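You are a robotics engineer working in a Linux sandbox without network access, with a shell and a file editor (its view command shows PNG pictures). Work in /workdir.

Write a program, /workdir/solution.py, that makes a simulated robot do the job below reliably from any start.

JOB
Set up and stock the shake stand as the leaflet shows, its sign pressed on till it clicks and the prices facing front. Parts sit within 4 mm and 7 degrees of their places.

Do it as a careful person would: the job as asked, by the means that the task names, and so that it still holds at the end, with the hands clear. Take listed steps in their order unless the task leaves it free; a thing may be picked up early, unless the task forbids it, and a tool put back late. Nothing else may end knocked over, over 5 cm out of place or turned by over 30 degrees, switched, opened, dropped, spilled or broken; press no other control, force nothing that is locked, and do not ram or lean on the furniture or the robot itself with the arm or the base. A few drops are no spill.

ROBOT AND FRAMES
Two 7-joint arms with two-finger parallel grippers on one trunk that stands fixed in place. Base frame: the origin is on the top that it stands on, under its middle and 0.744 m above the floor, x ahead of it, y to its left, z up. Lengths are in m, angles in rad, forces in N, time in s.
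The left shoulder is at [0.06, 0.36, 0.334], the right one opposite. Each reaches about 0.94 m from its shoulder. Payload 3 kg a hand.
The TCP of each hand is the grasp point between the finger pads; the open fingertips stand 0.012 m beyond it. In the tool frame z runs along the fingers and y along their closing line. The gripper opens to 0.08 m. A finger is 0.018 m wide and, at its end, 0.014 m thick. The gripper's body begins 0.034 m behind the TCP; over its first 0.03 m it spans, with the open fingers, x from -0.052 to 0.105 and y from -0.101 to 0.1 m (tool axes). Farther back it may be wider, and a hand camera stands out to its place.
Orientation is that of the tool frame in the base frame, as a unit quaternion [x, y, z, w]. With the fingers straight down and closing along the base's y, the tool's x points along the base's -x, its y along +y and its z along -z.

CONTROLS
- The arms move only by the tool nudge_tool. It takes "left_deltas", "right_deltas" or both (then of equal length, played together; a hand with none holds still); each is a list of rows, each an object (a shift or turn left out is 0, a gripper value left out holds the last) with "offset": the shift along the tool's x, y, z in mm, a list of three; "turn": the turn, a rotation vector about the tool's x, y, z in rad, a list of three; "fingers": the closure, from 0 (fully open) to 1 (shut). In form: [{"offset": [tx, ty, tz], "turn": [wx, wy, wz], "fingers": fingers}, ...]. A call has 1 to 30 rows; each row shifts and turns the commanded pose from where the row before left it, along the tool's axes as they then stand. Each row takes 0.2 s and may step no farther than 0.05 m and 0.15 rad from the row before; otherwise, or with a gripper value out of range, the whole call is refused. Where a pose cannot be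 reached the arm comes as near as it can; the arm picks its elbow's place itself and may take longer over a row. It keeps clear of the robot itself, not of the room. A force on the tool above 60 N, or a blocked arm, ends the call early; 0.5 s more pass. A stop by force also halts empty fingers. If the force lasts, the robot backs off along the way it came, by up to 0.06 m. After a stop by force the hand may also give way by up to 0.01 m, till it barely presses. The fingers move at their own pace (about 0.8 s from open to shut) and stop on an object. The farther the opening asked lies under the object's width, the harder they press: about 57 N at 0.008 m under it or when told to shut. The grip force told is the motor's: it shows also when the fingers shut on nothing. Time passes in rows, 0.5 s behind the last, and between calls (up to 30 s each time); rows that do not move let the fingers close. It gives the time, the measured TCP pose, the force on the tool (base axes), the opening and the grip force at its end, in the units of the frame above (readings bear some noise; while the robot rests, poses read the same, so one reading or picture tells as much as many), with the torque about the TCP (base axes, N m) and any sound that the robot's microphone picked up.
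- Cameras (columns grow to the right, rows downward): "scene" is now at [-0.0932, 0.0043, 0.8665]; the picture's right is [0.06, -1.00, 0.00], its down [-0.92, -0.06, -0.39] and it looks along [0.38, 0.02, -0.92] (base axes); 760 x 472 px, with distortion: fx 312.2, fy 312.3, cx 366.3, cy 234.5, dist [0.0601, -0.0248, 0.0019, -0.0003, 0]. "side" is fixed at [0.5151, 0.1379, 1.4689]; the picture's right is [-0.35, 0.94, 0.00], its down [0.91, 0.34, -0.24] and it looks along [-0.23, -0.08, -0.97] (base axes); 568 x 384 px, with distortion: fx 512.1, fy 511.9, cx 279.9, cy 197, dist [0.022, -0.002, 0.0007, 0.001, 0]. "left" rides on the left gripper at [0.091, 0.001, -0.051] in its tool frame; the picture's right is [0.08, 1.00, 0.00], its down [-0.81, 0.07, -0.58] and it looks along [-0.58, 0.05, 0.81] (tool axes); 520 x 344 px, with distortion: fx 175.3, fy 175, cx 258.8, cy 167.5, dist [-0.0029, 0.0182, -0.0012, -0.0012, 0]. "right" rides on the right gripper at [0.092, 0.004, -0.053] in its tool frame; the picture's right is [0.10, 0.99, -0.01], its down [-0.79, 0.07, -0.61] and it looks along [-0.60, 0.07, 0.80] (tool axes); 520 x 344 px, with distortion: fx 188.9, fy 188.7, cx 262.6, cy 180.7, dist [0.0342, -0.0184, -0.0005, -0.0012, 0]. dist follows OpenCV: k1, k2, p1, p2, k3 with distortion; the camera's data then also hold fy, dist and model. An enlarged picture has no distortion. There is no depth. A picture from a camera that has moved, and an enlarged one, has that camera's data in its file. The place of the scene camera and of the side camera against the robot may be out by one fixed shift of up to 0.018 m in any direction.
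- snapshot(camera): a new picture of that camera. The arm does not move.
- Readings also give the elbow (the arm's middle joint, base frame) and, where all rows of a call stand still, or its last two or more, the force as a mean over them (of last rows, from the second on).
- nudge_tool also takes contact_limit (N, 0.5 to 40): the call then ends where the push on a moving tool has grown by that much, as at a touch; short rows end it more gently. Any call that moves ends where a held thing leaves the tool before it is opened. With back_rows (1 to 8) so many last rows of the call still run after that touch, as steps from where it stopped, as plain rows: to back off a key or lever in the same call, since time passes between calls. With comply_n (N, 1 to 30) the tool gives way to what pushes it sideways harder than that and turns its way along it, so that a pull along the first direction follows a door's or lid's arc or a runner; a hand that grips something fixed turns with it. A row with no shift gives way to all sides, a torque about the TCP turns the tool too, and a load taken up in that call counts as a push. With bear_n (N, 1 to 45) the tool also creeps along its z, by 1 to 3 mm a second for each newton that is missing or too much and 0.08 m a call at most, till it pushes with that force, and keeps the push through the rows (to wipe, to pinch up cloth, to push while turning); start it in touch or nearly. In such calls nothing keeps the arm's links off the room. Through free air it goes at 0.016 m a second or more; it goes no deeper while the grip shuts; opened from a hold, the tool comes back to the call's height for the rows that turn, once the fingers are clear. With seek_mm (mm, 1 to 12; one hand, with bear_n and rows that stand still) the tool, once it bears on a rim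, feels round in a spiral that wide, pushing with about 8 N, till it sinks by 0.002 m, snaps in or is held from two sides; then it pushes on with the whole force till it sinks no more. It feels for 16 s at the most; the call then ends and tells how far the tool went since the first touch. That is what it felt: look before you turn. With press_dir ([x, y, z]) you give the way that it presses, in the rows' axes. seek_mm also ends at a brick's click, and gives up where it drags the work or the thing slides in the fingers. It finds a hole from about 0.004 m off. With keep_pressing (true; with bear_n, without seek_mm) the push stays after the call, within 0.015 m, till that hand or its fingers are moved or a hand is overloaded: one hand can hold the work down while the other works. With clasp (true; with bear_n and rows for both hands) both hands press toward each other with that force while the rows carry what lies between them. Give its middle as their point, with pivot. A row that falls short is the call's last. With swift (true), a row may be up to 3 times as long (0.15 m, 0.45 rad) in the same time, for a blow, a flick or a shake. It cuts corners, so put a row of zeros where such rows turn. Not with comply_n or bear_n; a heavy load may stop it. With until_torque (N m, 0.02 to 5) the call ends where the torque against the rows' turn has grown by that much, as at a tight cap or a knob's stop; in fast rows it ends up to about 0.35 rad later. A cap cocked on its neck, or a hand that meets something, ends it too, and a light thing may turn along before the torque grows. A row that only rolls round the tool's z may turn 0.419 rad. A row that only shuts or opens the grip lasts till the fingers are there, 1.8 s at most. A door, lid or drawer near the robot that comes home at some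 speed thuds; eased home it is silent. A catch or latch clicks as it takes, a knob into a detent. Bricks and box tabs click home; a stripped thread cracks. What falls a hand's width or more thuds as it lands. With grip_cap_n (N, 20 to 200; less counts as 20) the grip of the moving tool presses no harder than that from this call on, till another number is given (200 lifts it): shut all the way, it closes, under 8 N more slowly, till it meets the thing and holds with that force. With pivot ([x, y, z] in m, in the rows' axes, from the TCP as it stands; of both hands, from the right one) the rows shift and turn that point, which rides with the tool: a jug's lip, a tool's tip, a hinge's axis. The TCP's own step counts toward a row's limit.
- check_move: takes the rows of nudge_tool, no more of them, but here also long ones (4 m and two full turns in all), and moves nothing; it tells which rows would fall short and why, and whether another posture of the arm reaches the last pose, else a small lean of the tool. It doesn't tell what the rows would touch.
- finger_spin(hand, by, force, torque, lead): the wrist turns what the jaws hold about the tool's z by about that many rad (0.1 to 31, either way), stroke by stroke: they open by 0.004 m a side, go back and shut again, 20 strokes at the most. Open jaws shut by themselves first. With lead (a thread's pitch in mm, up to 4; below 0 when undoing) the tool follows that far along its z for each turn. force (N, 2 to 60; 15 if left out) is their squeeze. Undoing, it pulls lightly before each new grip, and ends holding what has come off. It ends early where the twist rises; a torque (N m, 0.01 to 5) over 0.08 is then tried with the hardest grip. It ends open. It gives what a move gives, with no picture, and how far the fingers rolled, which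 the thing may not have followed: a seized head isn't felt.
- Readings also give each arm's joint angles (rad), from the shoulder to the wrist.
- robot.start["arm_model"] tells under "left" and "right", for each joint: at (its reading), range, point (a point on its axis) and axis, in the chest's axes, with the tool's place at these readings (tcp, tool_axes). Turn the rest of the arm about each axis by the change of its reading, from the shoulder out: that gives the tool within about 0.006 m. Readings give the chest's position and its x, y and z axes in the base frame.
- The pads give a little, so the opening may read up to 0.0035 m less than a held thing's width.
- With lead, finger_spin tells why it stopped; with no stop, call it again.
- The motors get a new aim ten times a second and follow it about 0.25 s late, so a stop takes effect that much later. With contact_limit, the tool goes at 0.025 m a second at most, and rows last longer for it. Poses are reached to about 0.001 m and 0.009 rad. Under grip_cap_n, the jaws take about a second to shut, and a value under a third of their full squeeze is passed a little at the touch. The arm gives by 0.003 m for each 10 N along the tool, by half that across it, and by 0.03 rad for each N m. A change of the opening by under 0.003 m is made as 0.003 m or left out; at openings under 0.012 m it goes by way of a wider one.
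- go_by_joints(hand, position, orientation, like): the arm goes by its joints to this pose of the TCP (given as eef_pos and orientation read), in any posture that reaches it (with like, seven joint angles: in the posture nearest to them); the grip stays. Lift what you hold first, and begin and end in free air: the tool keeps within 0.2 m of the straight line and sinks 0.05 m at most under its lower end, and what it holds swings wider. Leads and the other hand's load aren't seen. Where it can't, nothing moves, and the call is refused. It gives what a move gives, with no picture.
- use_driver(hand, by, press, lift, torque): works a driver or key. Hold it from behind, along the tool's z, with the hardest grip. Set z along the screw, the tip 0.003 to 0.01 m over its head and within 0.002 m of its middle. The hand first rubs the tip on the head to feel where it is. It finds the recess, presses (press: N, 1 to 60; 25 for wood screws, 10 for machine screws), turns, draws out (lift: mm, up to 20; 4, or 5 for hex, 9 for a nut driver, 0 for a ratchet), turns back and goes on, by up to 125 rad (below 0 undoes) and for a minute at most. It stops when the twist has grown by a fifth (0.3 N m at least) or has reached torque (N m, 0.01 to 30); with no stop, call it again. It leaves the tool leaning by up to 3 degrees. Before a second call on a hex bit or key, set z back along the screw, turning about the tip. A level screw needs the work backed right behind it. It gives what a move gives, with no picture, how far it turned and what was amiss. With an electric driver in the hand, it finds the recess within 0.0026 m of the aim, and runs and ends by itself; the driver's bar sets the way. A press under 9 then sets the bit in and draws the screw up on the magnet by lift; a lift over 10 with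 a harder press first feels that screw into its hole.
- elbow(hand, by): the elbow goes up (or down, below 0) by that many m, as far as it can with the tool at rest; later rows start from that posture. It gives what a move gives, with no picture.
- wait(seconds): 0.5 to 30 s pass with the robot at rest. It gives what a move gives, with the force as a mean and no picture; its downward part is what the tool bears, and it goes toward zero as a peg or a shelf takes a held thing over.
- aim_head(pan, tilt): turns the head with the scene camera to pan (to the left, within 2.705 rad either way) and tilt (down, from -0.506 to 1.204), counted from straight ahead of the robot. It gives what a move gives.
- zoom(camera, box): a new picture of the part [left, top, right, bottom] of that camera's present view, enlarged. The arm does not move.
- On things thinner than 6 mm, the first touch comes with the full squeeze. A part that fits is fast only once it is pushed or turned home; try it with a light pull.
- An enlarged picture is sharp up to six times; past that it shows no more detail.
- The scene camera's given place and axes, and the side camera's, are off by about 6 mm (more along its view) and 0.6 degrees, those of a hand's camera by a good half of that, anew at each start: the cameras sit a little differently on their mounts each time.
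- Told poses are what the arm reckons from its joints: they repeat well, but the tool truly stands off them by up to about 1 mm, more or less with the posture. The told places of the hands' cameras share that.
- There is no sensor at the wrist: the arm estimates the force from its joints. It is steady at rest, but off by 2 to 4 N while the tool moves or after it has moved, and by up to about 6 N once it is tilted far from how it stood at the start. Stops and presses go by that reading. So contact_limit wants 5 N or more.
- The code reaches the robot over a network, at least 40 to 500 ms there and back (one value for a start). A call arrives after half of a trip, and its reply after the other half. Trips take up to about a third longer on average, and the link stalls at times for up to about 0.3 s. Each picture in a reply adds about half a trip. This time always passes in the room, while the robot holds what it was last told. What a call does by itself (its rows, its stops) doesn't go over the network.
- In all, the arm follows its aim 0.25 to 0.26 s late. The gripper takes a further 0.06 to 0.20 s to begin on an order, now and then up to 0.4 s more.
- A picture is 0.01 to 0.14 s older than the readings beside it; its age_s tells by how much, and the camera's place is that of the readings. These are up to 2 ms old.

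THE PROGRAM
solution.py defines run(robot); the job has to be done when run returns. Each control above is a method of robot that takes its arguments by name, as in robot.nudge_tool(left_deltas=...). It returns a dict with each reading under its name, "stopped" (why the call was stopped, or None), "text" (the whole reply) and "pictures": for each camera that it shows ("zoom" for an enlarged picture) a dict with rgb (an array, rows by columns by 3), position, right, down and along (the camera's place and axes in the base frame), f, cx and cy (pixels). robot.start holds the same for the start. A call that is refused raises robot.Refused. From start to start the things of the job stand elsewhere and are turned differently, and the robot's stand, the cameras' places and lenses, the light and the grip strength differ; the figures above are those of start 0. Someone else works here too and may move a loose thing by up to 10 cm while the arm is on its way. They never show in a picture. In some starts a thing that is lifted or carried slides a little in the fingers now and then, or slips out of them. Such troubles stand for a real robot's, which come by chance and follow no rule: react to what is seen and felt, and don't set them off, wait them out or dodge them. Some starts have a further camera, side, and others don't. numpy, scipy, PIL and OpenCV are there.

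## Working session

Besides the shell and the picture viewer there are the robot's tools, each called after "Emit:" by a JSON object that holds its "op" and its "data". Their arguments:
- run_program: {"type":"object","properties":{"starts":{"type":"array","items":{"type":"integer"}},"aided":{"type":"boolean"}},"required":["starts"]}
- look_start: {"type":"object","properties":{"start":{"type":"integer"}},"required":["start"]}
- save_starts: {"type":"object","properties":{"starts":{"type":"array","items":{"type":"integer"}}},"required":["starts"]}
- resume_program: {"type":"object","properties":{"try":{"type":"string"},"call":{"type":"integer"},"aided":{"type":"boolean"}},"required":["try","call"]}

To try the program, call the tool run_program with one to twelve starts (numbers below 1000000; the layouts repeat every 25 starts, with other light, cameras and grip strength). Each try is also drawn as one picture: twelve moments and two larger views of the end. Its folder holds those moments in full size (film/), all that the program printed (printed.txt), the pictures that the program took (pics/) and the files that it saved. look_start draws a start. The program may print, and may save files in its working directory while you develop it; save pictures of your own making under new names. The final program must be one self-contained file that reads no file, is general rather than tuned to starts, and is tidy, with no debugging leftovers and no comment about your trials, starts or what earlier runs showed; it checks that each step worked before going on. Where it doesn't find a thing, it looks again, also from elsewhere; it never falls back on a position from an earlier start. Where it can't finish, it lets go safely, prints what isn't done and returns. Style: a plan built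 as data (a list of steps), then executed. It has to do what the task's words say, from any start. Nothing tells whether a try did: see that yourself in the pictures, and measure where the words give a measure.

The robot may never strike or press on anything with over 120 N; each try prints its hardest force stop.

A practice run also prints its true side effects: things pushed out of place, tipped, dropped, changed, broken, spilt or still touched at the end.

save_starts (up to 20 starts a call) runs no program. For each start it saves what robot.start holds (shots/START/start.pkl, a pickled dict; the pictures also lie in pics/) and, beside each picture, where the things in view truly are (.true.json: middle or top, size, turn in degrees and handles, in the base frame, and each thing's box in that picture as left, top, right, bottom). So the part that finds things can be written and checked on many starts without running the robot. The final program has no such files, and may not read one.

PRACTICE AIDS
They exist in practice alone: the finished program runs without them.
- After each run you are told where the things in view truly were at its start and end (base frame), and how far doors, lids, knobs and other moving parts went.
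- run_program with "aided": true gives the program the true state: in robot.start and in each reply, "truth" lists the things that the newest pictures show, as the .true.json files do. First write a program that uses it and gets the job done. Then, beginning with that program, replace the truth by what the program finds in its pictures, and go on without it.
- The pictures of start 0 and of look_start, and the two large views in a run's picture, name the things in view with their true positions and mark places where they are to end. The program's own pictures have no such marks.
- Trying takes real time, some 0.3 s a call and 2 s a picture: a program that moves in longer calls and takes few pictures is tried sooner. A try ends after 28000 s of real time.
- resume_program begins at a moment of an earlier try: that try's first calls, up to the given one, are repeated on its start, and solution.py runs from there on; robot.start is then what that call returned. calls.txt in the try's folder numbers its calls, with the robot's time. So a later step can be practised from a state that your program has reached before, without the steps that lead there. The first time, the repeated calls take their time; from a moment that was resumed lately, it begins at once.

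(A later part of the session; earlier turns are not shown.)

```bash
cd /workdir && cat src/40_views.py src/45_things.py src/47_fit.py
```

```text
# ---------------------------------------------------------------------------
# Pictures, and edges in them
# ---------------------------------------------------------------------------

class View:
    """A picture with its camera. The mount is the camera's true pose against the told one."""

    def __init__(self, camera, picture, mount, covers=()):
        self.camera, self.rgb, self.covers = camera, picture["rgb"], list(covers)
        self.told = shift(*picture["position"])
        axes = np.array([picture["right"], picture["down"], picture["along"]]).T
        self.told[:3, :3] = Rotation.from_matrix(axes).as_matrix()
        self.pose = self.told @ mount
        self.focal = np.array([picture["f"], picture.get("fy", picture["f"])])
        self.centre = np.array([picture["cx"], picture["cy"]])
        self.lens = np.array(picture.get("dist", np.zeros(5)), float)
        self.size = np.array(self.rgb.shape[1::-1])
        self.image = self.rgb.astype(np.float32)

    @property
    def eye(self):
        return self.pose[:3, 3]

    def pixels(self, local):
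        """Pixels of points given in the camera's frame."""
        x, y = (local[..., k] / np.maximum(local[..., 2], 1e-3) for k in (0, 1))
        k1, k2, p1, p2, _ = self.lens
        square = np.minimum(x * x + y * y, ((self.size / 1.8 / self.focal) ** 2).sum())
        radial = 1 + k1 * square + k2 * square ** 2
        bent = (x * radial + 2 * p1 * x * y + p2 * (square + 2 * x * x),
                y * radial + 2 * p2 * x * y + p1 * (square + 2 * y * y))
        return np.stack(bent, axis=-1) * self.focal + self.centre

    def project(self, points):
        return self.pixels(apply(inverse(self.pose), points))

    def rays(self, pixels):
        matrix = np.array([[self.focal[0], 0, self.centre[0]], [0, self.focal[1], self.centre[1]], [0, 0, 1]])
        flat = cv2.undistortPoints(np.array(pixels, float).reshape(-1, 1, 2), matrix, self.lens)[:, 0]
        return np.c_[flat, np.ones(len(flat))] @ self.pose[:3, :3].T

    def frames(self, points, border=2):
        """Which points fall within the picture."""
        local = apply(inverse(self.pose), points)
        pixels = self.pixels(local)
        return (local[..., 2] > 0.01) & ((pixels >= border) & (pixels <= self.size - 1 - border)).all(axis=-1)

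    def shows(self, points, solids=(), depth=0.0):
        """Which points are within the picture and hidden neither by the robot nor by the solids."""
        return self.frames(points) & ~Obstacles([*self.covers, *solids]).hide(self.eye, points, depth)

    def sample(self, pixels, image=None):
        """Colours at an array of pixels with two or more axes before the last."""
        grid = pixels.reshape(len(pixels), -1, 2).astype(np.float32)
        colours = cv2.remap(self.image if image is None else image, grid, None, cv2.INTER_LINEAR,
                            borderMode=cv2.BORDER_REPLICATE)
        return colours.reshape(pixels.shape[:-1] + colours.shape[2:])

    def colours(self, points):
        return self.sample(self.project(points))


PIECE = 7.0


def outline(*corners, closed=False, piece=PIECE):
    """Cuts a polyline (mm) into short pieces, each given by its two ends (m)."""
    corners = np.array(corners + corners[:1] if closed else corners, float)
    pieces = []
    for a, b in zip(corners, corners[1:]):
        stops = np.linspace(a, b, max(1, round(np.linalg.norm(b - a) / piece)) + 1)
        pieces += zip(stops, stops[1:])
    return np.array(pieces) * MM


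def rectangle(xs, ys, z):
    return outline((xs[0], ys[0], z), (xs[1], ys[0], z), (xs[1], ys[1], z), (xs[0], ys[1], z), closed=True)


class EdgeScan:
    """The contrast in a view across pieces of edge, up to a reach (m) to both sides."""

    def __init__(self, view, pieces, reach):
        ends = view.project(pieces)
        along = ends[:, 1] - ends[:, 0]
        self.middles = view.project(pieces.mean(axis=1))
        self.normals = unit(along[:, ::-1] * [1, -1])
        self.pixel = apply(inverse(view.pose), pieces.mean(axis=1))[:, 2] / view.focal[0]
        self.span = int(np.ceil(reach / np.percentile(self.pixel, 20))) + 3
        steps = np.arange(-self.span, self.span + 1)
        grid = (self.middles[:, None, None] + steps[:, None, None] * self.normals[:, None, None]
                + np.linspace(-0.42, 0.42, 9)[:, None] * along[:, None, None])
        profile = view.sample(grid).mean(axis=2)
        self.slopes = ndimage.gaussian_filter1d(profile, 0.8, axis=1, order=1, mode="nearest")
        self.contrast = np.sqrt((self.slopes ** 2).mean(axis=2))
        self.contrast[~((grid[:, :, 4] >= 1) & (grid[:, :, 4] <= view.size - 2)).all(axis=2)] = 0
        before, here, after = self.contrast[:, :-2], self.contrast[:, 1:-1], self.contrast[:, 2:]
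        self.floor = 0.35 + 2.0 * np.percentile(self.contrast, 25)
        peak = (here > before) & (here >= after) & (here > self.floor) & (before > 0) & (after > 0)
        self.offsets = steps[1:-1] + 0.5 * peak * (before - after) / np.minimum(before - 2 * here + after, -1e-6)
        self.strength = peak * here / (here + 2 * self.floor)

    def nearest(self, offsets, width):
        """For each piece, the likeliest edge near its offset (pixels), and that edge's weight."""
        away = np.abs(self.offsets - offsets[:, None]) / np.maximum(width / self.pixel, 0.5)[:, None]
        best = np.arange(len(away)), (self.strength * np.exp(-0.5 * away ** 2)).argmax(axis=1)
        return self.offsets[best], self.strength[best] * (away[best] < 2.5)

    def score(self, offsets, width):
        """How well the pieces lie on edges when they are displaced by offsets (tries, pieces)."""
        blur = max(width / np.median(self.pixel), 0.8)
        steps = np.arange(-int(3 * blur), int(3 * blur) + 1)
        ridge = ndimage.grey_dilation(self.strength, structure=-0.25 * (steps[None] / blur) ** 2)
        columns = np.clip(np.rint(offsets).astype(int) + self.span - 1, 0, ridge.shape[1] - 1)
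        return ridge[np.arange(len(ridge)), columns].sum(axis=-1)


# ---------------------------------------------------------------------------
# The things of the job, in mm at their nominal size. Each has its origin in
# the middle of its underside, its width along x and its front toward -y.
# ---------------------------------------------------------------------------

FLOOR = 14.0
LANES = (-60.7, 0.0, 60.7)
ROWS = {"back": 30.7, "front": -23.3}
PANEL_SLOT = 72.4
TICKET_SLOT = -72.1
TRAY_MIDDLE = 3.7
CLIP_DEPTH = 12.0
RACK_FLOOR = 6.0
HALF_TURN = turn(z=np.pi)


@dataclass
class Shape:
    solids: list
    edges: np.ndarray
    height: float
    turns: int = 1
    flanks: tuple = ()

    def symmetries(self):
        return [turn(z=2 * np.pi * k / self.turns) for k in range(self.turns)]

    def edges_seen_from(self, eye):
        """The edges, with the outlines of round flanks as an eye in the shape's frame sees them."""
        edges = [self.edges]
        for (radius, low, high), side in itertools.product(self.flanks, (-1, 1)):
            angle = np.arctan2(eye[1], eye[0]) + side * np.arccos(min(1.0, radius * MM / np.hypot(*eye[:2])))
            foot = radius * np.cos(angle), radius * np.sin(angle)
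            edges.append(outline((*foot, low), (*foot, high)))
        return np.concatenate(edges)


def plate_edges(x, y, low, high, corner=0.0):
    """The edges of an upright plate of half width x and half thickness y, with rounded top corners."""
    arc = [(x - corner * (1 - np.cos(a)), high - corner * (1 - np.sin(a)))
           for a in np.linspace(0, np.pi / 2, 5 if corner else 1)]
    rim = [(x, low), *arc, *[(-u, v) for u, v in arc[::-1]], (-x, low)]
    edges = [outline(*[(u, side, v) for u, v in rim], closed=True) for side in (-y, y)]
    edges += [outline((u, -0.8 * y, v), (u, 0.8 * y, v), piece=y / 2) for u, v in rim if v == low or not corner]
    return np.concatenate(edges)


def ring(radius, z):
    angles = np.linspace(0, 2 * np.pi, 28, endpoint=False)
    return outline(*[(radius * np.cos(a), radius * np.sin(a), z) for a in angles], closed=True)


def base_edges():
    edges = [outline((-95, -51, 48), (-95, 79.5, 48), (95, 79.5, 48), (95, -51, 48)),
             outline((-89.7, -51, 48), (-89.7, 58.4, 48), (89.7, 58.4, 48), (89.7, -51, 48)),
             outline((-95, -62, 26), (-95, -81.2, 26), (95, -81.2, 26), (95, -62, 26)),
             rectangle((-95, 95), (-62.1, -51.1), 40), rectangle((-89.7, 89.7), (-51.1, 58.4), FLOOR)]
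    edges += [outline((x, 79.5, FLOOR), (x, 79.5, 48)) for x in (-95, 95)]
    edges += [rectangle((x - 25.5, x + 25.5), (-76.1, -68.1), 26) for x in LANES]
    return np.concatenate(edges)


SHAPES = {
    "base": Shape([box((-100, 100), (-83, 83), (0, FLOOR)), box((-95, 95), (58.4, 79.5), (0, 48)),
                   box((-95, 95), (-62.1, -51.1), (0, 40)), box((-95, 95), (-81.2, -60), (0, 26)),
                   box((-95, -89.7), (-51, 70), (0, 48)), box((89.7, 95), (-51, 70), (0, 48))],
                  base_edges(), 48),
    "rack": Shape([box((-150, 150), (-72, 72), (0, 18))], rectangle((-150, 150), (-72, 72), 18), 18),
    "panel": Shape([box((-88, 88), (-1.5, 1.5), (0, 150))], plate_edges(88, 1.5, 0, 150), 150, 2),
    "sign": Shape([box((-92, 92), (-5, 5), (0, 15)), box((-92, 92), (-2, 2), (0, 58))],
                  np.concatenate([plate_edges(92, 2, 15, 58), plate_edges(92, 5, 0, 15)]), 58, 2),
    "divider": Shape([box((-60, 60), (-1.5, 1.5), (0, 58))], plate_edges(60, 1.5, 0, 58, 13), 58, 2),
    "ticket": Shape([box((-23, 23), (-2, 2), (0, 42))], plate_edges(23, 2, 0, 42), 42),
    "bottle": Shape([drum(25, (0, 90)), drum(21, (0, 100)), drum(17, (0, 124))], ring(17, 124), 124, 12,
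                    flanks=((25, 8, 80), (17, 109, 123))),
}


@dataclass(eq=False)
class Thing:
    kind: str
    pose: np.ndarray
    colour: str = ""

    @property
    def shape(self):
        return SHAPES[self.kind]

    def solids(self, scale, pose=None):
        return [solid.placed(self.pose if pose is None else pose, scale) for solid in self.shape.solids]


# ---------------------------------------------------------------------------
# Fitting shapes to the edges in pictures
# ---------------------------------------------------------------------------

def spread(x=0.0, y=0.0, z=0.0, lean=0.0, roll=0.0, yaw=0.0, size=0.0):
    """How unsure a thing's pose is along its own axes (mm, degrees), and its size (a share)."""
    return np.array([x * MM, y * MM, z * MM, *np.radians([lean, roll, yaw]), size])


def moved(pose, scale, change):
    """The matrix that takes a shape's points into the room after a change of its pose and size."""
    return pose @ small_motion(change) @ np.diag([scale * (1 + change[6])] * 3 + [1])


class Match:
    """The pieces of a shape's edges that a view shows, paired with edges in the picture."""

    def __init__(self, view, shape, placing, solids, reach):
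        self.view = view
        scale = np.linalg.norm(placing[:3, 0])
        pieces = shape.edges_seen_from(apply(np.linalg.inv(placing), view.eye))
        own = [solid.placed(placing @ np.diag([1 / scale] * 3 + [1]), scale) for solid in shape.solids]
        ends = apply(placing, pieces)
        lengths = np.linalg.norm(np.diff(view.project(ends), axis=1)[:, 0], axis=1)
        shown = view.shows(ends.mean(axis=1), own + list(solids), 0.0003) & (lengths > 0.6)
        self.points = pieces[shown].mean(axis=1)
        self.scan = EdgeScan(view, ends[shown], reach) if shown.sum() >= 6 else None
        self.found = self.weights = None

    def offsets(self, placing, camera=None):
        """How far the pieces lie across their scanned places, in pixels, for another placing."""
        camera = self.view.pose if camera is None else camera
        pixels = self.view.pixels(apply(inverse(camera) @ placing, self.points))
        return ((pixels - self.scan.middles) * self.scan.normals).sum(axis=1)

    def pair(self, placing, width):
        self.found, self.weights = self.scan.nearest(self.offsets(placing), width)

    def misses(self, placing, camera=None):
        """The weighted distances of the pieces from their paired edges."""
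        blur = np.maximum(0.3 * MM / self.scan.pixel, 0.5)
        return (self.offsets(placing, camera) - self.found) * self.weights / blur


def solve(misses, spreads, start=None):
    """The values, each within about its spread of zero, that make the misses least; outliers count little."""
    free = np.flatnonzero(spreads)
    values = np.zeros(len(spreads)) if start is None else start.copy()
    for _ in range(3):
        now = misses(values)
        slopes = np.array([(misses(values + step) - now) / 1e-3 for step in 1e-3 * np.diag(spreads)[free]]).T
        step = np.zeros(len(free))
        for softness in (9.0, 3.0, 1.0, 1.0):
            weighted = slopes.T / (1 + (now + slopes @ step) ** 2 / softness)
            step = -np.linalg.solve(weighted @ slopes + np.eye(len(free)),
                                    weighted @ now + values[free] / spreads[free])
        values[free] += step * spreads[free]
    return values


def search(matches, pose, scale, spreads):
    """The change of pose, within about three spreads, that lays most of the shape on edges."""
    slopes = [np.array([match.offsets(moved(pose, scale, 0.1 * step)) / 0.1 for step in np.diag(spreads)])
              for match in matches]
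    sway = max(np.median(np.linalg.norm(s, axis=0) * m.scan.pixel) for m, s in zip(matches, slopes))
    chance = np.random.default_rng(0)
    tries = np.zeros((1, 7))
    for width in (1.4, 0.5, 0.25, 0.12, 0.06):
        tries = np.repeat(tries, 3000 // len(tries), axis=0)
        tries += chance.normal(size=tries.shape) * width * (spreads > 0)
        scores = sum(m.scan.score(tries @ s, max(0.3 * width * sway, 0.3 * MM)) for m, s in zip(matches, slopes))
        tries = tries[np.argsort(0.2 * (tries ** 2).sum(axis=1) - scores)[:30]]
    return tries[0] * spreads


@dataclass
class Fit:
    """A fitted pose and size, with the share of the shape's shown edges that the pictures bear out."""
    pose: np.ndarray
    scale: float
    share: float = 0.0
    matches: tuple = ()


def fit(views, shape, pose, scale, spreads, solids=()):
    """Fits a shape to the views, starting from a pose that is unsure by the spreads."""
    def matched(change, reach):
        matches = [Match(view, shape, moved(pose, scale, change), solids, reach) for view in views]
        return [match for match in matches if match.scan]

    extent = np.abs(shape.edges).max()
    matches = matched(np.zeros(7), 0.002 + 3 * np.linalg.norm([*spreads[:3], *(0.7 * extent * spreads[3:])]))
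    if not matches:
        return Fit(pose, scale)
    change = search(matches, pose, scale, spreads)
    matches = matched(change, 0.005)
    if not matches:
        return Fit(pose, scale)
    for width in (0.9 * MM, 0.5 * MM, 0.35 * MM):
        for match in matches:
            match.pair(moved(pose, scale, change), width)
        change = solve(lambda c: np.concatenate([m.misses(moved(pose, scale, c)) for m in matches]),
                       spreads, change)
    share = np.mean(np.concatenate([match.weights for match in matches]) > 0)
    return Fit(pose @ small_motion(change), scale * (1 + change[6]), share, matches)


def calibrate(matches, pose, scale, mounts):
    """From matches of the base seen from many sides: its pose, its size and the cameras' mounts."""
    cameras = sorted({match.view.camera for match in matches})

    def mount(values, camera):
        return mounts[camera] @ small_motion(values[7 + 6 * cameras.index(camera):])

    def misses(values):
        sags = values[7 + 6 * len(cameras):].reshape(-1, 3)
        return np.concatenate([m.misses(moved(pose, scale, values),
                                        shift(*sag) @ m.view.told @ mount(values, m.view.camera))
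                               for m, sag in zip(matches, sags)])

    spreads = np.concatenate([spread(20, 20, 15, 0, 0, 5, 0.08), *[spread(3, 3, 3, 0.4, 0.4, 0.4)[:6]] * len(cameras),
                              [0.15 * MM] * 3 * len(matches)])
    values = solve(misses, spreads, solve(lambda v: misses(v) / 8, spreads))
    return (pose @ small_motion(values), scale * (1 + values[6]),
            {**mounts, **{camera: mount(values, camera) for camera in cameras}})
```

```bash
cd /workdir && cat src/50_rig.py src/60_motion.py src/65_scene.py src/70_grasps.py
```

```text
# ---------------------------------------------------------------------------
# The robot's controls
# ---------------------------------------------------------------------------

FULL_OPENING = 0.08


class Rig:
    """Calls the robot and keeps its latest readings."""

    def __init__(self, robot):
        self.robot = robot
        self.readings = robot.start
        self.arms = {hand: Arm(hand, robot.start) for hand in HANDS}
        self.trunk = Obstacles(trunk_solids(self.arms.values()))
        self.aims = {hand: self.pose(hand) for hand in HANDS}

    def call(self, control, **arguments):
        try:
            reply = getattr(self.robot, control)(**arguments)
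        except self.robot.Refused as refusal:
            raise Trouble(f"{control} was refused: {refusal}") from refusal
        if "left_eef_pos" in reply:
            self.readings = reply
        return reply

    def pose(self, hand):
        pose = shift(*self.readings[f"{hand}_eef_pos"])
        pose[:3, :3] = Rotation.from_quat(self.readings[f"{hand}_orientation"]).as_matrix()
        return pose

    def joints(self, hand):
        return np.array(self.readings[f"{hand}_joint angles"])

    def opening(self, hand):
        return self.readings[f"{hand}_opening"]

    def force(self, hand):
        return np.array(self.readings[f"{hand}_contact_force"])

    @staticmethod
    def rows(start, poses, speed):
        """Rows that lead through the poses at about that speed."""
        rows = []
        for pose in poses:
            distance, angle = gap_between(start, pose)
            count = int(max(distance / (0.2 * speed), angle / 0.12)) + 1
            stages = [blend(start, pose, k / count) for k in range(count + 1)]
            for a, b in zip(stages, stages[1:]):
                step = inverse(a) @ b
                rows.append({"offset": (step[:3, 3] / MM).tolist(), "turn": rotation_vector(step).tolist()})
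            start = pose
        return rows

    def nudge(self, hand, rows, **options):
        return self.call("nudge_tool", **{f"{hand}_deltas": rows}, **options)

    def glide(self, hand, *poses, speed=0.1, **options):
        """Moves the tool straight through the poses; tells whether nothing stopped it."""
        rows = self.rows(self.aims[hand], poses, speed) + [{}]
        for first in range(0, len(rows), 30):
            if self.nudge(hand, rows[first:first + 30], **options)["stopped"]:
                self.aims[hand] = self.pose(hand)
                return False
        return self.arrived(hand, poses[-1])

    def arrived(self, hand, aim):
        distance, angle = gap_between(self.pose(hand), aim)
        there = distance < 0.004 and angle < 0.03
        self.aims[hand] = aim if there else self.pose(hand)
        return there

    def swing(self, hand, goal, halvings=3):
        """Moves straight by the joints, in legs that keep the tool near a straight line."""
        arm, start = self.arms[hand], self.joints(hand)
        track = arm.frames(np.linspace(start, goal, 13))[:, 7, :3, 3]
        bulge = np.linalg.norm(track - np.linspace(track[0], track[-1], 13), axis=1).max()
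        if not halvings or (bulge < 0.15 and track[:, 2].min() > track[[0, -1], 2].min() - 0.035):
            pose = arm.tool(goal)
            try:
                reply = self.call("go_by_joints", hand=hand, position=pose[:3, 3].tolist(), like=goal.tolist(),
                                  orientation=Rotation.from_matrix(pose[:3, :3]).as_quat().tolist())
            except Trouble:
                if not halvings:
                    raise
            else:
                if not self.arrived(hand, pose) and reply["stopped"]:
                    raise Trouble(f"the {hand} arm was stopped: {reply['stopped']}")
                return
        self.swing(hand, (start + goal) / 2, halvings - 1)
        self.swing(hand, goal, halvings - 1)

    def set_opening(self, hand, opening, **options):
        closure = float(np.clip(1 - opening / FULL_OPENING, 0, 1))
        self.nudge(hand, [{"fingers": closure}, {}], **options)


# ---------------------------------------------------------------------------
# Free space and paths
# ---------------------------------------------------------------------------

SELF_GAP = 0.012
LINK_GAP = 0.012
TRAVEL_GAP = 0.022
JOINT_SLACK = 0.04
JOINT_WEIGHT = np.array([1.0, 1.0, 0.8, 0.8, 0.5, 0.5, 0.25])
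LINK_RADII = LINK_BALLS[:, 4] * MM


def ball_gaps(points_a, radii_a, points_b, radii_b):
    """Least gap between two sets of balls, for each posture."""
    square = ((points_a ** 2).sum(-1)[..., :, None] + (points_b ** 2).sum(-1)[..., None, :]
              - 2 * points_a @ np.swapaxes(points_b, -1, -2))
    return (np.sqrt(np.maximum(square, 0)) - radii_a[:, None] - radii_b).min(axis=(-1, -2))


def carried_points(tools, points):
    return points @ np.swapaxes(tools[:, :3, :3], 1, 2) + tools[:, None, :3, 3]


class Space:
    """The room that one arm has, with a given opening and load, among given solids."""

    def __init__(self, rig, hand, solids, opening, load=(), other_joints=None):
        self.arm = rig.arms[hand]
        self.things, self.trunk = Obstacles(solids), rig.trunk
        load_balls = [np.pad(solid.points(), ((0, 0), (0, 1))) for solid in load]
        balls = np.concatenate([HAND_BALLS, finger_balls(opening), *load_balls])
        self.points, self.radii = balls[:, :3], balls[:, 3]
        other = other_hand(hand)
        frames = rig.arms[other].frames(rig.joints(other) if other_joints is None else other_joints)
        other_balls = np.concatenate([HAND_BALLS[HAND_BALLS[:, 3] > 0.015], [[0, 0, -0.03, 0.06]]])
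        self.other_points = np.concatenate([Arm.balls(frames)[0], apply(frames[0, 7], other_balls[:, :3])])
        self.other_radii = np.concatenate([LINK_RADII, other_balls[:, 3]])

    def hand_gap(self, poses):
        """Gap from the hand and its load to the things, for each tool pose."""
        points = carried_points(np.reshape(poses, (-1, 4, 4)), self.points)
        return (self.things.distance(points) - self.radii).min(axis=1)

    def hand_trunk_gap(self, poses):
        points = carried_points(np.reshape(poses, (-1, 4, 4)), self.points)
        return (self.trunk.distance(points) - self.radii).min(axis=1)

    def link_gaps(self, frames):
        """Gaps from the links to the things, and from the arm to the rest of the robot."""
        links, hand = Arm.balls(frames), carried_points(frames[:, 7], self.points)
        number = LINK_BALLS[:, 0]
        moving, wrist, shoulder = number >= 3, number >= 6, number <= 2
        far_from_hand = (number <= 4) | ((number == 5) & (LINK_BALLS[:, 3] < -100))
        to_things = (self.things.distance(links[:, moving]) - LINK_RADII[moving]).min(axis=1)
        to_robot = np.minimum.reduce([
            (self.trunk.distance(links[:, moving]) - LINK_RADII[moving]).min(axis=1),
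            ball_gaps(links[:, wrist], LINK_RADII[wrist], links[:, shoulder], LINK_RADII[shoulder]),
            ball_gaps(hand, self.radii, links[:, far_from_hand], LINK_RADII[far_from_hand]),
            ball_gaps(links, LINK_RADII, self.other_points, self.other_radii) - 0.015,
            ball_gaps(hand, self.radii, self.other_points, self.other_radii) - 0.015])
        return to_things, to_robot

    def travel_room(self, joints):
        """How much more room each posture has than free travel needs."""
        frames = self.arm.frames(joints)
        to_things, to_robot = self.link_gaps(frames)
        return np.minimum(np.minimum(to_things, self.hand_gap(frames[:, 7])) - TRAVEL_GAP,
                          np.minimum(to_robot, self.hand_trunk_gap(frames[:, 7])) - SELF_GAP)

    def best_posture(self, poses, near=None, travel=True):
        """The best way through a chain of close poses: its cost, and its posture at the last."""
        if self.hand_trunk_gap(poses).min() < SELF_GAP:
            return np.inf, None
        joints = self.arm.postures(poses[0])
        joints = joints[self.arm.slack(joints) > JOINT_SLACK]
        joints = joints[np.unique(np.round(joints / 0.2), axis=0, return_index=True)[1]]
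        strain = np.zeros(len(joints))
        for pose in poses:
            if len(joints):
                joints, reached = self.arm.follow(joints, pose)
                strain = np.maximum(strain, self.strain(joints))
                keep = reached & np.isfinite(strain)
                joints, strain = joints[keep], strain[keep]
        if travel and len(joints):
            keep = self.travel_room(joints) > -0.006
            joints, strain = joints[keep], strain[keep]
        if not len(joints):
            return np.inf, None
        cost = strain + 0.25 * joints[:, 2] ** 2 + 0.1 * joints[:, 0] ** 2 + 0.06 * joints[:, 4] ** 2
        if near is not None:
            cost = cost + 0.25 * np.linalg.norm((joints - near) * JOINT_WEIGHT, axis=1)
        return cost.min(), joints[np.argmin(cost)]

    def strain(self, joints):
        """A cost that grows as a posture nears an obstacle, a joint's end or a stretched arm."""
        to_things, to_robot = self.link_gaps(self.arm.frames(joints))
        spare = np.array([(to_things - LINK_GAP) / 0.025, (to_robot - SELF_GAP) / 0.02,
                          (self.arm.slack(joints) - JOINT_SLACK) / 0.15, (joints[:, 3] - 0.75) / 0.4])
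        return np.where(spare.min(axis=0) < 0, np.inf, 1.5 * (np.maximum(1 - spare, 0) ** 2).sum(axis=0))

    def passes(self, a, b, need):
        count = int(np.abs((b - a) * JOINT_WEIGHT).sum() / 0.05) + 2
        samples = np.linspace(a, b, count)
        return all(self.travel_room(part).min() >= need for part in (samples[::6], samples))

    def path(self, start, goal):
        """Postures that lead from start to goal by straight joint moves, or None."""
        need = min(0.0, self.travel_room(np.array([start, goal])).min() - 0.002)
        if self.passes(start, goal, need):
            return [start, goal]
        trees = [self.raised(end, need) for end in (start, goal)]
        pairs = itertools.product(range(len(trees[0])), range(len(trees[1])))
        for i, j in sorted(pairs, key=sum):
            if self.passes(trees[0][i][-1], trees[1][j][-1], need):
                return self.shortened(trees[0][i] + trees[1][j][::-1], need)
        chance = np.random.default_rng(0)
        for attempt in range(600):
            centre = start + (goal - start) * chance.random()
            aim = centre + chance.normal(size=7) * (0.4 + attempt / 300)
            aim = np.clip(aim, self.arm.low + 0.15, self.arm.high - 0.15)
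            if self.travel_room(aim)[0] < 0.01:
                continue
            grown = [self.grow(tree, aim, need) for tree in trees]
            if all(grown):
                return self.shortened(trees[0][-1] + trees[1][-1][-2::-1], need)
        return None

    def raised(self, joints, need):
        """Routes that lift the tool straight up from a posture."""
        routes = [[joints]]
        for _ in range(4):
            last = routes[-1][-1]
            (higher,), (reached,) = self.arm.follow(last, shift(z=0.06) @ self.arm.tool(last))
            if not reached or self.arm.slack(higher) < JOINT_SLACK or not self.passes(last, higher, need):
                break
            routes.append(routes[-1] + [higher])
        return routes

    def grow(self, routes, aim, need):
        """Extends the nearest route toward the aim; tells whether it got there."""
        route = min(routes, key=lambda r: np.linalg.norm((r[-1] - aim) * JOINT_WEIGHT))
        for share in (1.0, 0.5, 0.2):
            end = route[-1] + (aim - route[-1]) * share
            if self.passes(route[-1], end, need):
                routes.append(route + [end])
                return share == 1.0
        return False

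    def shortened(self, route, need):
        short, at = [route[0]], 0
        while at < len(route) - 1:
            at = next(k for k in range(len(route) - 1, at, -1)
                      if k == at + 1 or self.passes(route[at], route[k], need))
            short.append(route[at])
        return short


def other_hand(hand):
    return HANDS[1 - HANDS.index(hand)]


# ---------------------------------------------------------------------------
# What is known of the table, and looking at it
# ---------------------------------------------------------------------------

PARKED = np.array([-1.2, -0.3, 0.0, 2.1, 0.0, 1.3, 0.0])
LOOK_TILT = 0.35


def direction(azimuth, elevation):
    azimuth, elevation = np.radians([azimuth, elevation])
    return np.array([np.cos(azimuth) * np.cos(elevation), np.sin(azimuth) * np.cos(elevation), np.sin(elevation)])


def all_round(*elevations, step=45):
    return [direction(azimuth, elevation) for elevation in elevations for azimuth in range(0, 360, step)]


class Scene:
    """The things found so far, the cameras that look at them and the arms' ways between them."""

    def __init__(self, rig):
        self.rig = rig
        self.scale, self.table = 1.0, -0.005
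        self.things = []
        self.room = [box((-500, 1000), (-1500, 1500), (-100, 170)), box((420, 1000), (-1500, 1500), (0, 290))]
        self.mounts = {camera: np.eye(4) for camera in (*HANDS, "scene")}
        self.viewfinders = {hand: View(hand, rig.call("snapshot", camera=hand)["pictures"][hand], np.eye(4))
                            for hand in HANDS}
        self.brackets = {hand: inverse(rig.pose(hand)) @ self.viewfinders[hand].told for hand in HANDS}
        self.held = {}

    def every(self, kind):
        return [thing for thing in self.things if thing.kind == kind]

    def the(self, kind):
        return self.every(kind)[0]

    def on(self, thing, x=0.0, y=0.0, z=0.0):
        """The pose of a place on a thing, given in the mm of its shape."""
        return thing.pose @ shift(*np.array([x, y, z]) * self.scale * MM)

    def points(self, thing):
        return np.concatenate([solid.points(0.04) for solid in thing.solids(self.scale)])

    def solids(self, without=()):
        for hand, (part, grip) in self.held.items():
            part.pose = self.rig.pose(hand) @ inverse(grip)
        return [solid for thing in self.things if thing not in without for solid in thing.solids(self.scale)]

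    def space(self, hand):
        part, grip = self.held.get(hand, (None, None))
        load = part.solids(self.scale, inverse(grip)) if part else ()
        return Space(self.rig, hand, self.room + self.solids([part]), self.rig.opening(hand), load)

    def travel(self, hand, joints):
        if np.abs(self.rig.joints(hand) - joints).max() < 0.04:
            return
        route = self.space(hand).path(self.rig.joints(hand), joints)
        if route is None:
            raise Trouble(f"the {hand} arm has no free way")
        for posture in route[1:]:
            self.rig.swing(hand, posture)

    def park(self, *hands):
        for hand in hands:
            self.travel(hand, PARKED)

    def covers(self, camera):
        """The parts of the robot that may stand in a camera's way."""
        solids = trunk_solids(self.rig.arms.values())
        for hand, arm in self.rig.arms.items():
            parts = HAND_SOLIDS + finger_solids(self.rig.opening(hand))
            if hand != camera:
                parts = parts + CAMERA_SOLIDS
            solids += [part.grown(2 * MM).placed(self.rig.pose(hand)) for part in parts]
            balls = zip(Arm.balls(arm.frames(self.rig.joints(hand)))[0], LINK_BALLS)
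            solids += [Solid(shift(*middle), np.full(3, ball[4] * MM), True) for middle, ball in balls
                       if hand != camera or ball[0] < 5]
        return solids

    def picture(self, camera, points=None, margin=0.012):
        """A new view: the camera's whole picture, or one enlarged to the points."""
        if points is None:
            picture = self.rig.call("snapshot", camera=camera)["pictures"][camera]
            self.viewfinders[camera] = View(camera, picture, self.mounts[camera])
        else:
            finder = self.viewfinders[camera]
            if camera in HANDS:
                finder.pose = self.rig.pose(camera) @ self.brackets[camera] @ self.mounts[camera]
            pixels = finder.project(points)
            pad = margin * finder.focal[0] / np.linalg.norm(points - finder.eye, axis=1).mean()
            low, high = np.clip([pixels.min(axis=0) - pad, pixels.max(axis=0) + pad], 0, finder.size)
            half = finder.size / 2 * np.clip(((high - low) / finder.size).max(), 1 / 6, 1)
            middle = np.clip((low + high) / 2, half, finder.size - half)
            frame = np.concatenate([middle - half, middle + half]).tolist()
            picture = self.rig.call("zoom", camera=camera, box=frame)["pictures"]["zoom"]
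        return View(camera, picture, self.mounts[camera], self.covers(camera))

    def viewpoints(self, hand, points, directions, distance, hiding=(), rolls=8):
        """Postures from which the hand's camera sees the points: (cost, joints, camera pose), best first."""
        space, found = self.space(hand), []
        middle = (points.min(axis=0) + points.max(axis=0)) / 2
        in_the_way = Obstacles([*hiding, *trunk_solids(self.rig.arms.values())])
        for way in directions:
            hidden = in_the_way.hide(middle + distance * way, points, 0.5 * MM).mean()
            if hidden > 0.8:
                continue
            eye = (shift(*middle) @ turn(z=np.arctan2(way[1], way[0])) @ turn(y=np.arccos(way[2]))
                   @ shift(z=distance) @ FINGERS_DOWN)
            for roll in np.linspace(0, 2 * np.pi, rolls, endpoint=False):
                tool = eye @ turn(z=roll) @ turn(y=LOOK_TILT) @ shift(*-self.brackets[hand][:3, 3])
                if space.hand_gap(tool)[0] > TRAVEL_GAP:
                    cost, joints = space.best_posture([tool], self.rig.joints(hand))
                    if joints is not None:
                        found.append((cost + 6 * hidden, joints, tool @ self.brackets[hand]))
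        return sorted(found, key=lambda viewpoint: viewpoint[0])

    def view_from(self, hand, joints, points=None, margin=0.012):
        self.travel(hand, joints)
        self.rig.call("wait", seconds=0.5)
        return self.picture(hand, points, margin)

    def look_at(self, hand, points, directions, distance=0.25, hiding=(), margin=0.012):
        """Takes the hand's camera to where it sees the points from one of the directions."""
        for farther in (0.0, 0.1, 0.2):
            viewpoints = self.viewpoints(hand, points, directions, distance + farther, hiding)
            if viewpoints:
                return self.view_from(hand, viewpoints[0][1], points, margin)
        raise Trouble(f"the {hand} camera finds no place to look from")

    def measure(self, thing, views, spreads, least=0.7):
        """Fits a thing's pose to the views; tells whether it is there."""
        found = fit(views, thing.shape, thing.pose, self.scale, spreads, self.solids([thing]))
        if found.share >= least:
            thing.pose = found.pose
        return found.share >= least

    def unlike_views(self, hand, thing):
        """Views of a thing from near and far, each from a side and at a slant unlike the others."""
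        points, hiding, used = self.points(thing), self.solids([thing]), []

        def merit(viewpoint):
            cost, _, camera = viewpoint
            return min((0.5 * gap_between(camera, other)[1] + 2 * np.linalg.norm(camera[2, :3] - other[2, :3])
                        + np.linalg.norm(camera[:3, 2] - other[:3, 2]) for other in used), default=0) - 0.25 * cost

        for distance, count in ((0.36, 2), (0.21, 3)):
            viewpoints = self.viewpoints(hand, points, all_round(50, 68, step=60), distance, hiding)
            for _ in range(min(count, len(viewpoints))):
                viewpoints.sort(key=merit)
                _, joints, camera = viewpoints.pop()
                used.append(camera)
                yield self.view_from(hand, joints, points)

    def calibrate_cameras(self):
        """Learns the cameras' mounts, the table's height and the parts' size from views of the base."""
        base, matches = self.the("base"), []
        for hand in HANDS[::-1]:
            self.park(other_hand(hand))
            for view in self.unlike_views(hand, base):
                found = Fit(base.pose, self.scale)
                for spreads in (spread(7, 7, yaw=3, size=0.05), spread(2, 2, 0, 0.4, 0.4, 1, 0.015)):
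                    found = fit([view], base.shape, found.pose, found.scale, spreads, self.solids([base]))
                if found.share > 0.8:
                    matches += found.matches
            if sum(match.view.camera == hand for match in matches) < 3:
                raise Trouble(f"the {hand} camera cannot make out the base")
        base.pose, self.scale, self.mounts = calibrate(matches, base.pose, self.scale, self.mounts)
        self.table = base.pose[2, 3]
        for thing in self.things:
            thing.pose[2, 3] = self.table


# ---------------------------------------------------------------------------
# Choosing how to take a part from where it is to where it goes
# ---------------------------------------------------------------------------

HAND_GAP = 0.0025


@dataclass
class Grip:
    """The tool's pose in the part's frame, the width that it holds and how much it opens to take it."""
    pose: np.ndarray
    width: float
    opening: float
    cost: float


def grips_of(kind, scale):
    """The ways to hold a part from above, best first."""
    top = SHAPES[kind].height * scale
    if kind == "ticket":
        width, spare, depth, turns, offsets, steepest = 46, 10, 6, (90, -90), (0,), 70
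    elif kind == "bottle":
        width, spare, depth, turns, offsets, steepest = 34, 22, 9, (0,), (0,), 50
    else:
        width, spare, depth, turns, steepest = 3.5, 17, 13, (0,), 50
        offsets = (0, -20, 20, -40, 40) if kind == "divider" else (0, -25, 25)
    own = Obstacles([solid.placed(np.eye(4), scale) for solid in SHAPES[kind].solids])
    grips = []
    for about, offset, tilt in itertools.product(turns, offsets, range(-steepest, steepest + 1, 5 if kind == "ticket" else 10)):
        pose = (shift(offset * MM, 0, (top - depth) * MM) @ turn(z=np.radians(about)) @ FINGERS_DOWN
                @ turn(y=np.radians(tilt)) @ shift(z=-0.007 if kind == "ticket" else -0.003))
        if (own.distance(apply(pose, HAND_BALLS[:, :3])) - HAND_BALLS[:, 3]).min() > HAND_GAP:
            cost = (tilt / 45) ** 2 + abs(offset) / (80 if kind == "divider" else 20)
            grips.append(Grip(pose, width * scale * MM, (width * scale + spare) * MM, cost))
    return sorted(grips, key=lambda grip: grip.cost)


@dataclass
class Approach:
    """A way in to a tool pose: offsets from that pose outward, and the posture at the outer end."""
    cost: float = np.inf
    turn: np.ndarray = None
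    offsets: list = None
    joints: np.ndarray = None


def best_approach(empty, loaded, pose, turns, grip, rise=0.0, away=np.zeros(3), near=None):
    """The best way to a part's pose for the empty and the loaded hand, over the part's like turns.

    Its last stretch, of the given rise, is straight down; above that it slants toward away.
    """
    best = Approach()
    heights = np.arange(0, 0.2, 0.01)
    offsets = np.outer(heights, UP) + np.outer(np.clip(heights - rise, 0, 0.04), away)
    for own_turn in turns:
        poses = np.array([pose @ own_turn @ grip.pose] * len(offsets))
        poses[:, :3, 3] += offsets
        if empty.hand_gap(poses[0])[0] < HAND_GAP:
            continue
        gaps = empty.hand_gap(poses)
        free = (np.minimum(gaps, loaded.hand_gap(poses)) > TRAVEL_GAP) & (heights > max(rise, 0.055))
        top = free.argmax()
        if not top or gaps[:top].min() < HAND_GAP:
            continue
        cost, joints = loaded.best_posture(poses[[*range(0, top, 4), top]], near)
        cost += max(0.0, 1 - gaps[:top].min() / 0.008)
        if cost < best.cost:
            corners = sorted({0, int(np.ceil(rise / 0.01)), min(top, int(np.ceil(rise / 0.01)) + 4), top})
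            best = Approach(cost, own_turn, list(offsets[corners]), joints)
    return best
```

```bash
cd /workdir && cat dev/hooks.py dev/a2.py dev/off.py dev/gaps.py
```

```text
import pickle,time,traceback
KIND={'stand base':'base','punched back panel':'panel','header sign':'sign','lane divider':'divider','price ticket':'ticket','shake bottle':'bottle','slotted block':'rack'}
SWINGS=open('swings.txt','w');LOGF=open('log.txt','w');DEV={'n':0,'t':0,'truth':[],'t0':time.time()}
def log(*a): print('[%d|%.0f|%.0f]'%(DEV.get('calls',0),DEV['t'],time.time()-DEV['t0']),*a,file=LOGF,flush=True)
def rnd(a,k=1): return np.round(np.asarray(a,float),k).tolist()
_call=Rig.call
def call(self,control,**k):
    DEV['calls']=DEV.get('calls',0)+1
    if control=='go_by_joints': q0=self.joints(k['hand'])
    try: r=_call(self,control,**k)
    except Trouble as e:
        log('   REFUSED',e,*((k['hand'],q0.tolist(),rnd(k['like'],3)) if control=='go_by_joints' else ()));raise
    if control=='go_by_joints':
        print(k['hand'],q0.tolist(),rnd(k['like'],3),round(r['t']-DEV['t'],1),file=SWINGS,flush=True)
        if np.abs(self.joints(k['hand'])-k['like']).max()>0.12: log('   ODD POSTURE',k['hand'],q0.tolist(),rnd(k['like'],3),self.joints(k['hand']).tolist())
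    DEV['t']=r.get('t',DEV['t'])
    if control in('zoom','snapshot'): DEV['truth']=r.get('truth') or []
    if r.get('stopped') or r.get('heard'): log('   !',control,(r.get('stopped') or '')[:110],r.get('heard'))
    return r
Rig.call=call
_picture=Scene.picture
def picture(self,camera,*a,**k):
    v=_picture(self,camera,*a,**k);DEV['n']+=1;v.n=DEV['n']
    d={k:x for k,x in v.__dict__.items() if k not in('image','covers')};d['covers']=[s.__dict__ for s in v.covers];self.solids()
    pickle.dump(dict(view=d,truth=DEV['truth'],scale=self.scale,table=self.table,things=[{k:x for k,x in t.__dict__.items() if k in('kind','pose','colour')} for t in self.things],state={k:v for k,v in self.rig.readings.items() if k not in('pictures','arm_model','truth')}),open('p%03d.pkl'%v.n,'wb'))
    return v
Scene.picture=picture
def true_error(thing,scale):
    c=[t for t in DEV['truth'] if KIND.get(t['name'])==thing.kind and 'size' in t]
    if not c: return ''
    M=thing.pose@shift(z=thing.shape.height*scale*MM/2)
    t=min(c,key=lambda t:np.linalg.norm(t['centre']-M[:3,3]))
    return 'TRUE %s yaw %.1f tilt %s'%(rnd(apply(inverse(M),t['centre'])/MM),(t['yaw']-np.degrees(yaw_of(M))+45)%90-45,t['tilt'])
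_fit=fit
def fit(*a,**k):
    DEV['fit']=_fit(*a,**k);return DEV['fit']
_measure=Scene.measure
def measure(self,thing,views,*a,**k):
    self.solids();old=thing.pose;ok=_measure(self,thing,views,*a,**k);d=inverse(old)@DEV['fit'].pose
    log('  measure',thing.kind,[v.n for v in views],ok,'%.2f'%DEV['fit'].share,'moved',rnd(d[:3,3]/MM),rnd(np.degrees(rotation_vector(d))),true_error(thing,self.scale))
    return ok
Scene.measure=measure
def aided_survey(scene,robot,noise=1):
    rng=np.random.default_rng(0);T=robot.start['truth']
    scene.park('right','left');scene.picture('scene');T=T+DEV['truth']
    for t in T:
        k=KIND.get(t['name'])
        if k in('base','bottle','sign') and 'size' in t:
            P=shift(*t['centre'][:2],scene.table)@turn(z=np.radians(t['yaw']))
            if k=='sign': k='rack';P=P@HALF_TURN@shift(y=-0.0045)
            if not any(gap_between(P,x.pose)[0]<0.03 for x in scene.every(k)): scene.things.append(Thing(k,P@shift(*rng.normal(size=2)*0.003*noise)@turn(z=rng.normal()*0.02*noise)))
    L=[t for t in T if 'leaflet' in t['name']][0]
    scene.room=[Solid(shift(*L['centre'])@turn(z=np.radians(L['yaw']))@turn(x=-np.arctan2(L['size'][1],L['size'][2]))@shift(y=0.077),np.array([L['size'][0]/2,0.08,np.hypot(*L['size'][1:])/2])),box((-500,1000),(-1500,1500),(-100,0)),box((L['centre'][0]*1000+115,1500),(-1500,1500),(-100,2000)),box((-500,1000),(L['centre'][1]*1000+990,1500),(0,250))]
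RACK_PLACES=[('panel',0,55,0),('sign',0,4.5,0),('divider',-135,0,90),('divider',135,0,90)]+[('ticket',x,-55,180) for x in(-75,0,75)]
def run(robot):
    try: run2(robot)
    except Exception: log(traceback.format_exc())
def run2(robot):
    rig=Rig(robot);sc=Scene(rig);aided_survey(sc,robot)
    base,rack=sc.the('base'),sc.the('rack')
    def stock(): 
        sc.things[:]=[t for t in sc.things if t.kind in('base','rack','bottle')]+[Thing(k,sc.on(rack,x,y,6)@turn(z=np.radians(a))) for k,x,y,a in RACK_PLACES]
    stock();sc.calibrate_cameras();s=sc.scale;log('calibrated',s,sc.table,true_error(base,s),{h:(rnd(m[:3,3]/MM),rnd(rotation_vector(m)*1000)) for h,m in sc.mounts.items()});stock()
    pts=np.concatenate([sc.points(rack),sc.points(sc.the('panel'))]);R=rack.pose[:3,:3]
    views=[sc.look_at('left',pts,[R@direction(90+k*a,e) for a in(70,90) for e in(50,60,70)],0.3) for k in(-1,1)]
    sc.measure(rack,views,spread(5,5,yaw=2));stock();sc.measure(rack,views,spread(1,1,yaw=0.5));stock()
    LOOSE=dict(panel=spread(0.7,0.5,0.3,2.5,0,0.2),sign=spread(0.7,0.5,0.3,1,0,0.2),divider=spread(0.7,0.5,0.3,2.5,0,0.3),ticket=spread(0.7,0.5,0.3,2.5,0,0.6),bottle=spread(4,4,0.3))
    for t in sc.things[-7:]: sc.measure(t,views,LOOSE[t.kind]+spread(1,1))
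    def st(h,name):
        r=rig.readings;log('  ',name,'open',r[h+'_opening'],'grip',r[h+'_grip_force'],'F',r[h+'_contact_force'],'M',r[h+'_moment'])
    Q=turn(z=np.pi/2);I=np.eye(4)
    steps=[('panel',(0,PANEL_SLOT,FLOOR),I,34,0),('sign',(0,PANEL_SLOT,FLOOR+138),I,12,0.7)]+[('divider',(30.35*k,TRAY_MIDDLE,FLOOR),Q,34,0.7) for k in(-1,1)]+[('bottle',(x,y,FLOOR),I,60,0.6) for y in ROWS.values() for x in LANES]+[('ticket',(LANES[k],TICKET_SLOT,FLOOR+3),turn(y=0.05*(k-1)),10,0.3) for k in(1,0,2)]
    done=[]
    for kind,at,rot,entry,away in steps:
        part=[t for t in sc.things if t.kind==kind and t not in done][0];done.append(part)
        goal=lambda:sc.on(base,*at)@rot
        skip=[part]+[t for t in done if t.kind==kind=='ticket'];S=sc.room+sc.solids(skip);best=(np.inf,);t0=time.time()
        for g in grips_of(kind,s):
            if g.cost+1.2>best[0]: break
            for h in HANDS:
                ld=Space(rig,h,S,g.width,part.solids(s,inverse(g.pose)),PARKED)
                a=best_approach(Space(rig,h,S,g.opening,other_joints=PARKED),ld,part.pose,part.shape.symmetries(),g)
                if a.cost>99: continue
                c=best_approach(Space(rig,h,S,max(g.width+0.006,0.014),other_joints=PARKED),ld,goal(),part.shape.symmetries(),g,entry*MM+0.012,-base.pose[:3,1]*away,a.joints)
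                if g.cost+a.cost+c.cost<best[0]: best=(g.cost+a.cost+c.cost,h,g,a,c)
        log(kind,at,best[:2],'%.1fs'%(time.time()-t0))
        if best[0]>99: continue
        _,h,g,a,c=best
        sc.park(other_hand(h));rig.set_opening(h,max(0.05,g.opening));sc.travel(h,a.joints);part.pose=part.pose@a.turn
        rig.call('wait',seconds=0.5)
        if not sc.measure(part,[sc.picture(h,sc.points(part))],LOOSE[kind]): return
        rig.set_opening(h,g.opening)
        T=part.pose@g.pose
        rig.glide(h,shift(z=0.03)@T);rig.glide(h,T,contact_limit=8)
        rig.set_opening(h,0);st(h,'shut');sc.held[h]=(part,g.pose)
        rig.glide(h,shift(z=0.02)@T,speed=0.04)
        rig.glide(h,*[shift(*o)@T for o in a.offsets[1:]])
        sc.travel(h,c.joints);rig.call('wait',seconds=0.5);st(h,'carried');sc.solids()
        v=sc.picture(h,np.concatenate([sc.points(part),sc.points(base)]))
        log('  in hand',true_error(part,s))
        sc.measure(part,[v],spread(0,2,2,2) if kind=='ticket' else spread(2,0.2,2,0,2,0))
        sc.measure(base,[sc.picture(h,sc.points(base))],spread(1,1,yaw=0.4))
        G=goal()
        if kind=='sign':
            p=sc.the('panel');sc.measure(p,[v],spread(1.2,0.4,0.3,1.5,0,0.3))
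            G=shift(*sc.on(p,0,0,150)[:3,3])@turn(z=yaw_of(p.pose))@shift(z=-12*s*MM)
        T=G@c.turn@g.pose
        rig.glide(h,*[shift(*o)@T for o in c.offsets[:0:-1]]);F=np.eye(4)
        for up in(0.006,0.002):
            W=shift(z=entry*s*MM+up)@T;rig.glide(h,W@F,speed=0.015);e=inverse(W)@rig.pose(h);F=F@blend(np.eye(4),inverse(e),0.8)
            log('   err',rnd(e[:3,3]/MM),rnd(rotation_vector(e)*1000))
        left=lambda:((rig.pose(h)-T)[:3,3]@base.pose[:3,:3]*1000).round(1)
        rig.glide(h,shift(z=-0.003*(kind!='ticket'))@T@F,contact_limit=8,speed=0.01);st(h,'down');log('   left over',left())
        if left()[2]>entry*s-3: return
        if kind=='sign':
            r=rig.nudge(h,[{}]*12,bear_n=45 if kind=='sign' else 15,press_dir=(rig.pose(h)[:3,:3].T@-UP).tolist());st(h,'pressed');rig.aims[h]=rig.pose(h);log('   left over',left())
            if left()[2]>5: return
        rig.set_opening(h,max(g.width+0.006,0.014));del sc.held[h]
        rig.glide(h,*[shift(*o)@T for o in c.offsets[1:]])
        part.pose=G
        sc.measure(part,[sc.picture(h,sc.points(part))],LOOSE[kind]+spread(1,1,1))
    sc.park(h)
import sys,glob,pickle,time; sys.path.insert(0,'dev')
exec(''.join(open(f).read() for f in sorted(glob.glob('/workdir/src/*.py'))))
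from tools import truth
class Fake:
    Refused=Exception
    def __init__(s,k): s.start=pickle.load(open(f'/workdir/shots/{k}/start.pkl','rb'))
def pair_gaps(rig,h,q,other=None):
    arm=rig.arms[h];F=arm.frames(np.array(q));L=Arm.balls(F);n=LINK_BALLS[:,0];o={}
    hb=np.concatenate([HAND_BALLS,finger_balls(0.08)]);H=carried_points(F[:,7],hb[:,:3])
    G={k:(L[:,n==k],LINK_RADII[n==k]) for k in range(1,8)};G[8]=(H,hb[:,3])
    S=trunk_solids(rig.arms.values());own,oth=(S[3:7],S[7:]) if h=='left' else (S[7:],S[3:7])
    for a in range(3,9):
        for b in range(1,a-2): o['%d-%d'%(a,b)]=ball_gaps(*G[a],*G[b])
        for nm,s in(('pole',S[:3]),('own',own),('oth',oth)): o['%d-%s'%(a,nm)]=(Obstacles(s).distance(G[a][0])-G[a][1]).min(1)
    o['7-5']=ball_gaps(*G[7],*G[5])
    return o
def tight(rig,h,q): return [(k,round(v[0]*1000)) for k,v in sorted(pair_gaps(rig,h,q).items(),key=lambda x:x[1][0])[:5]]
```

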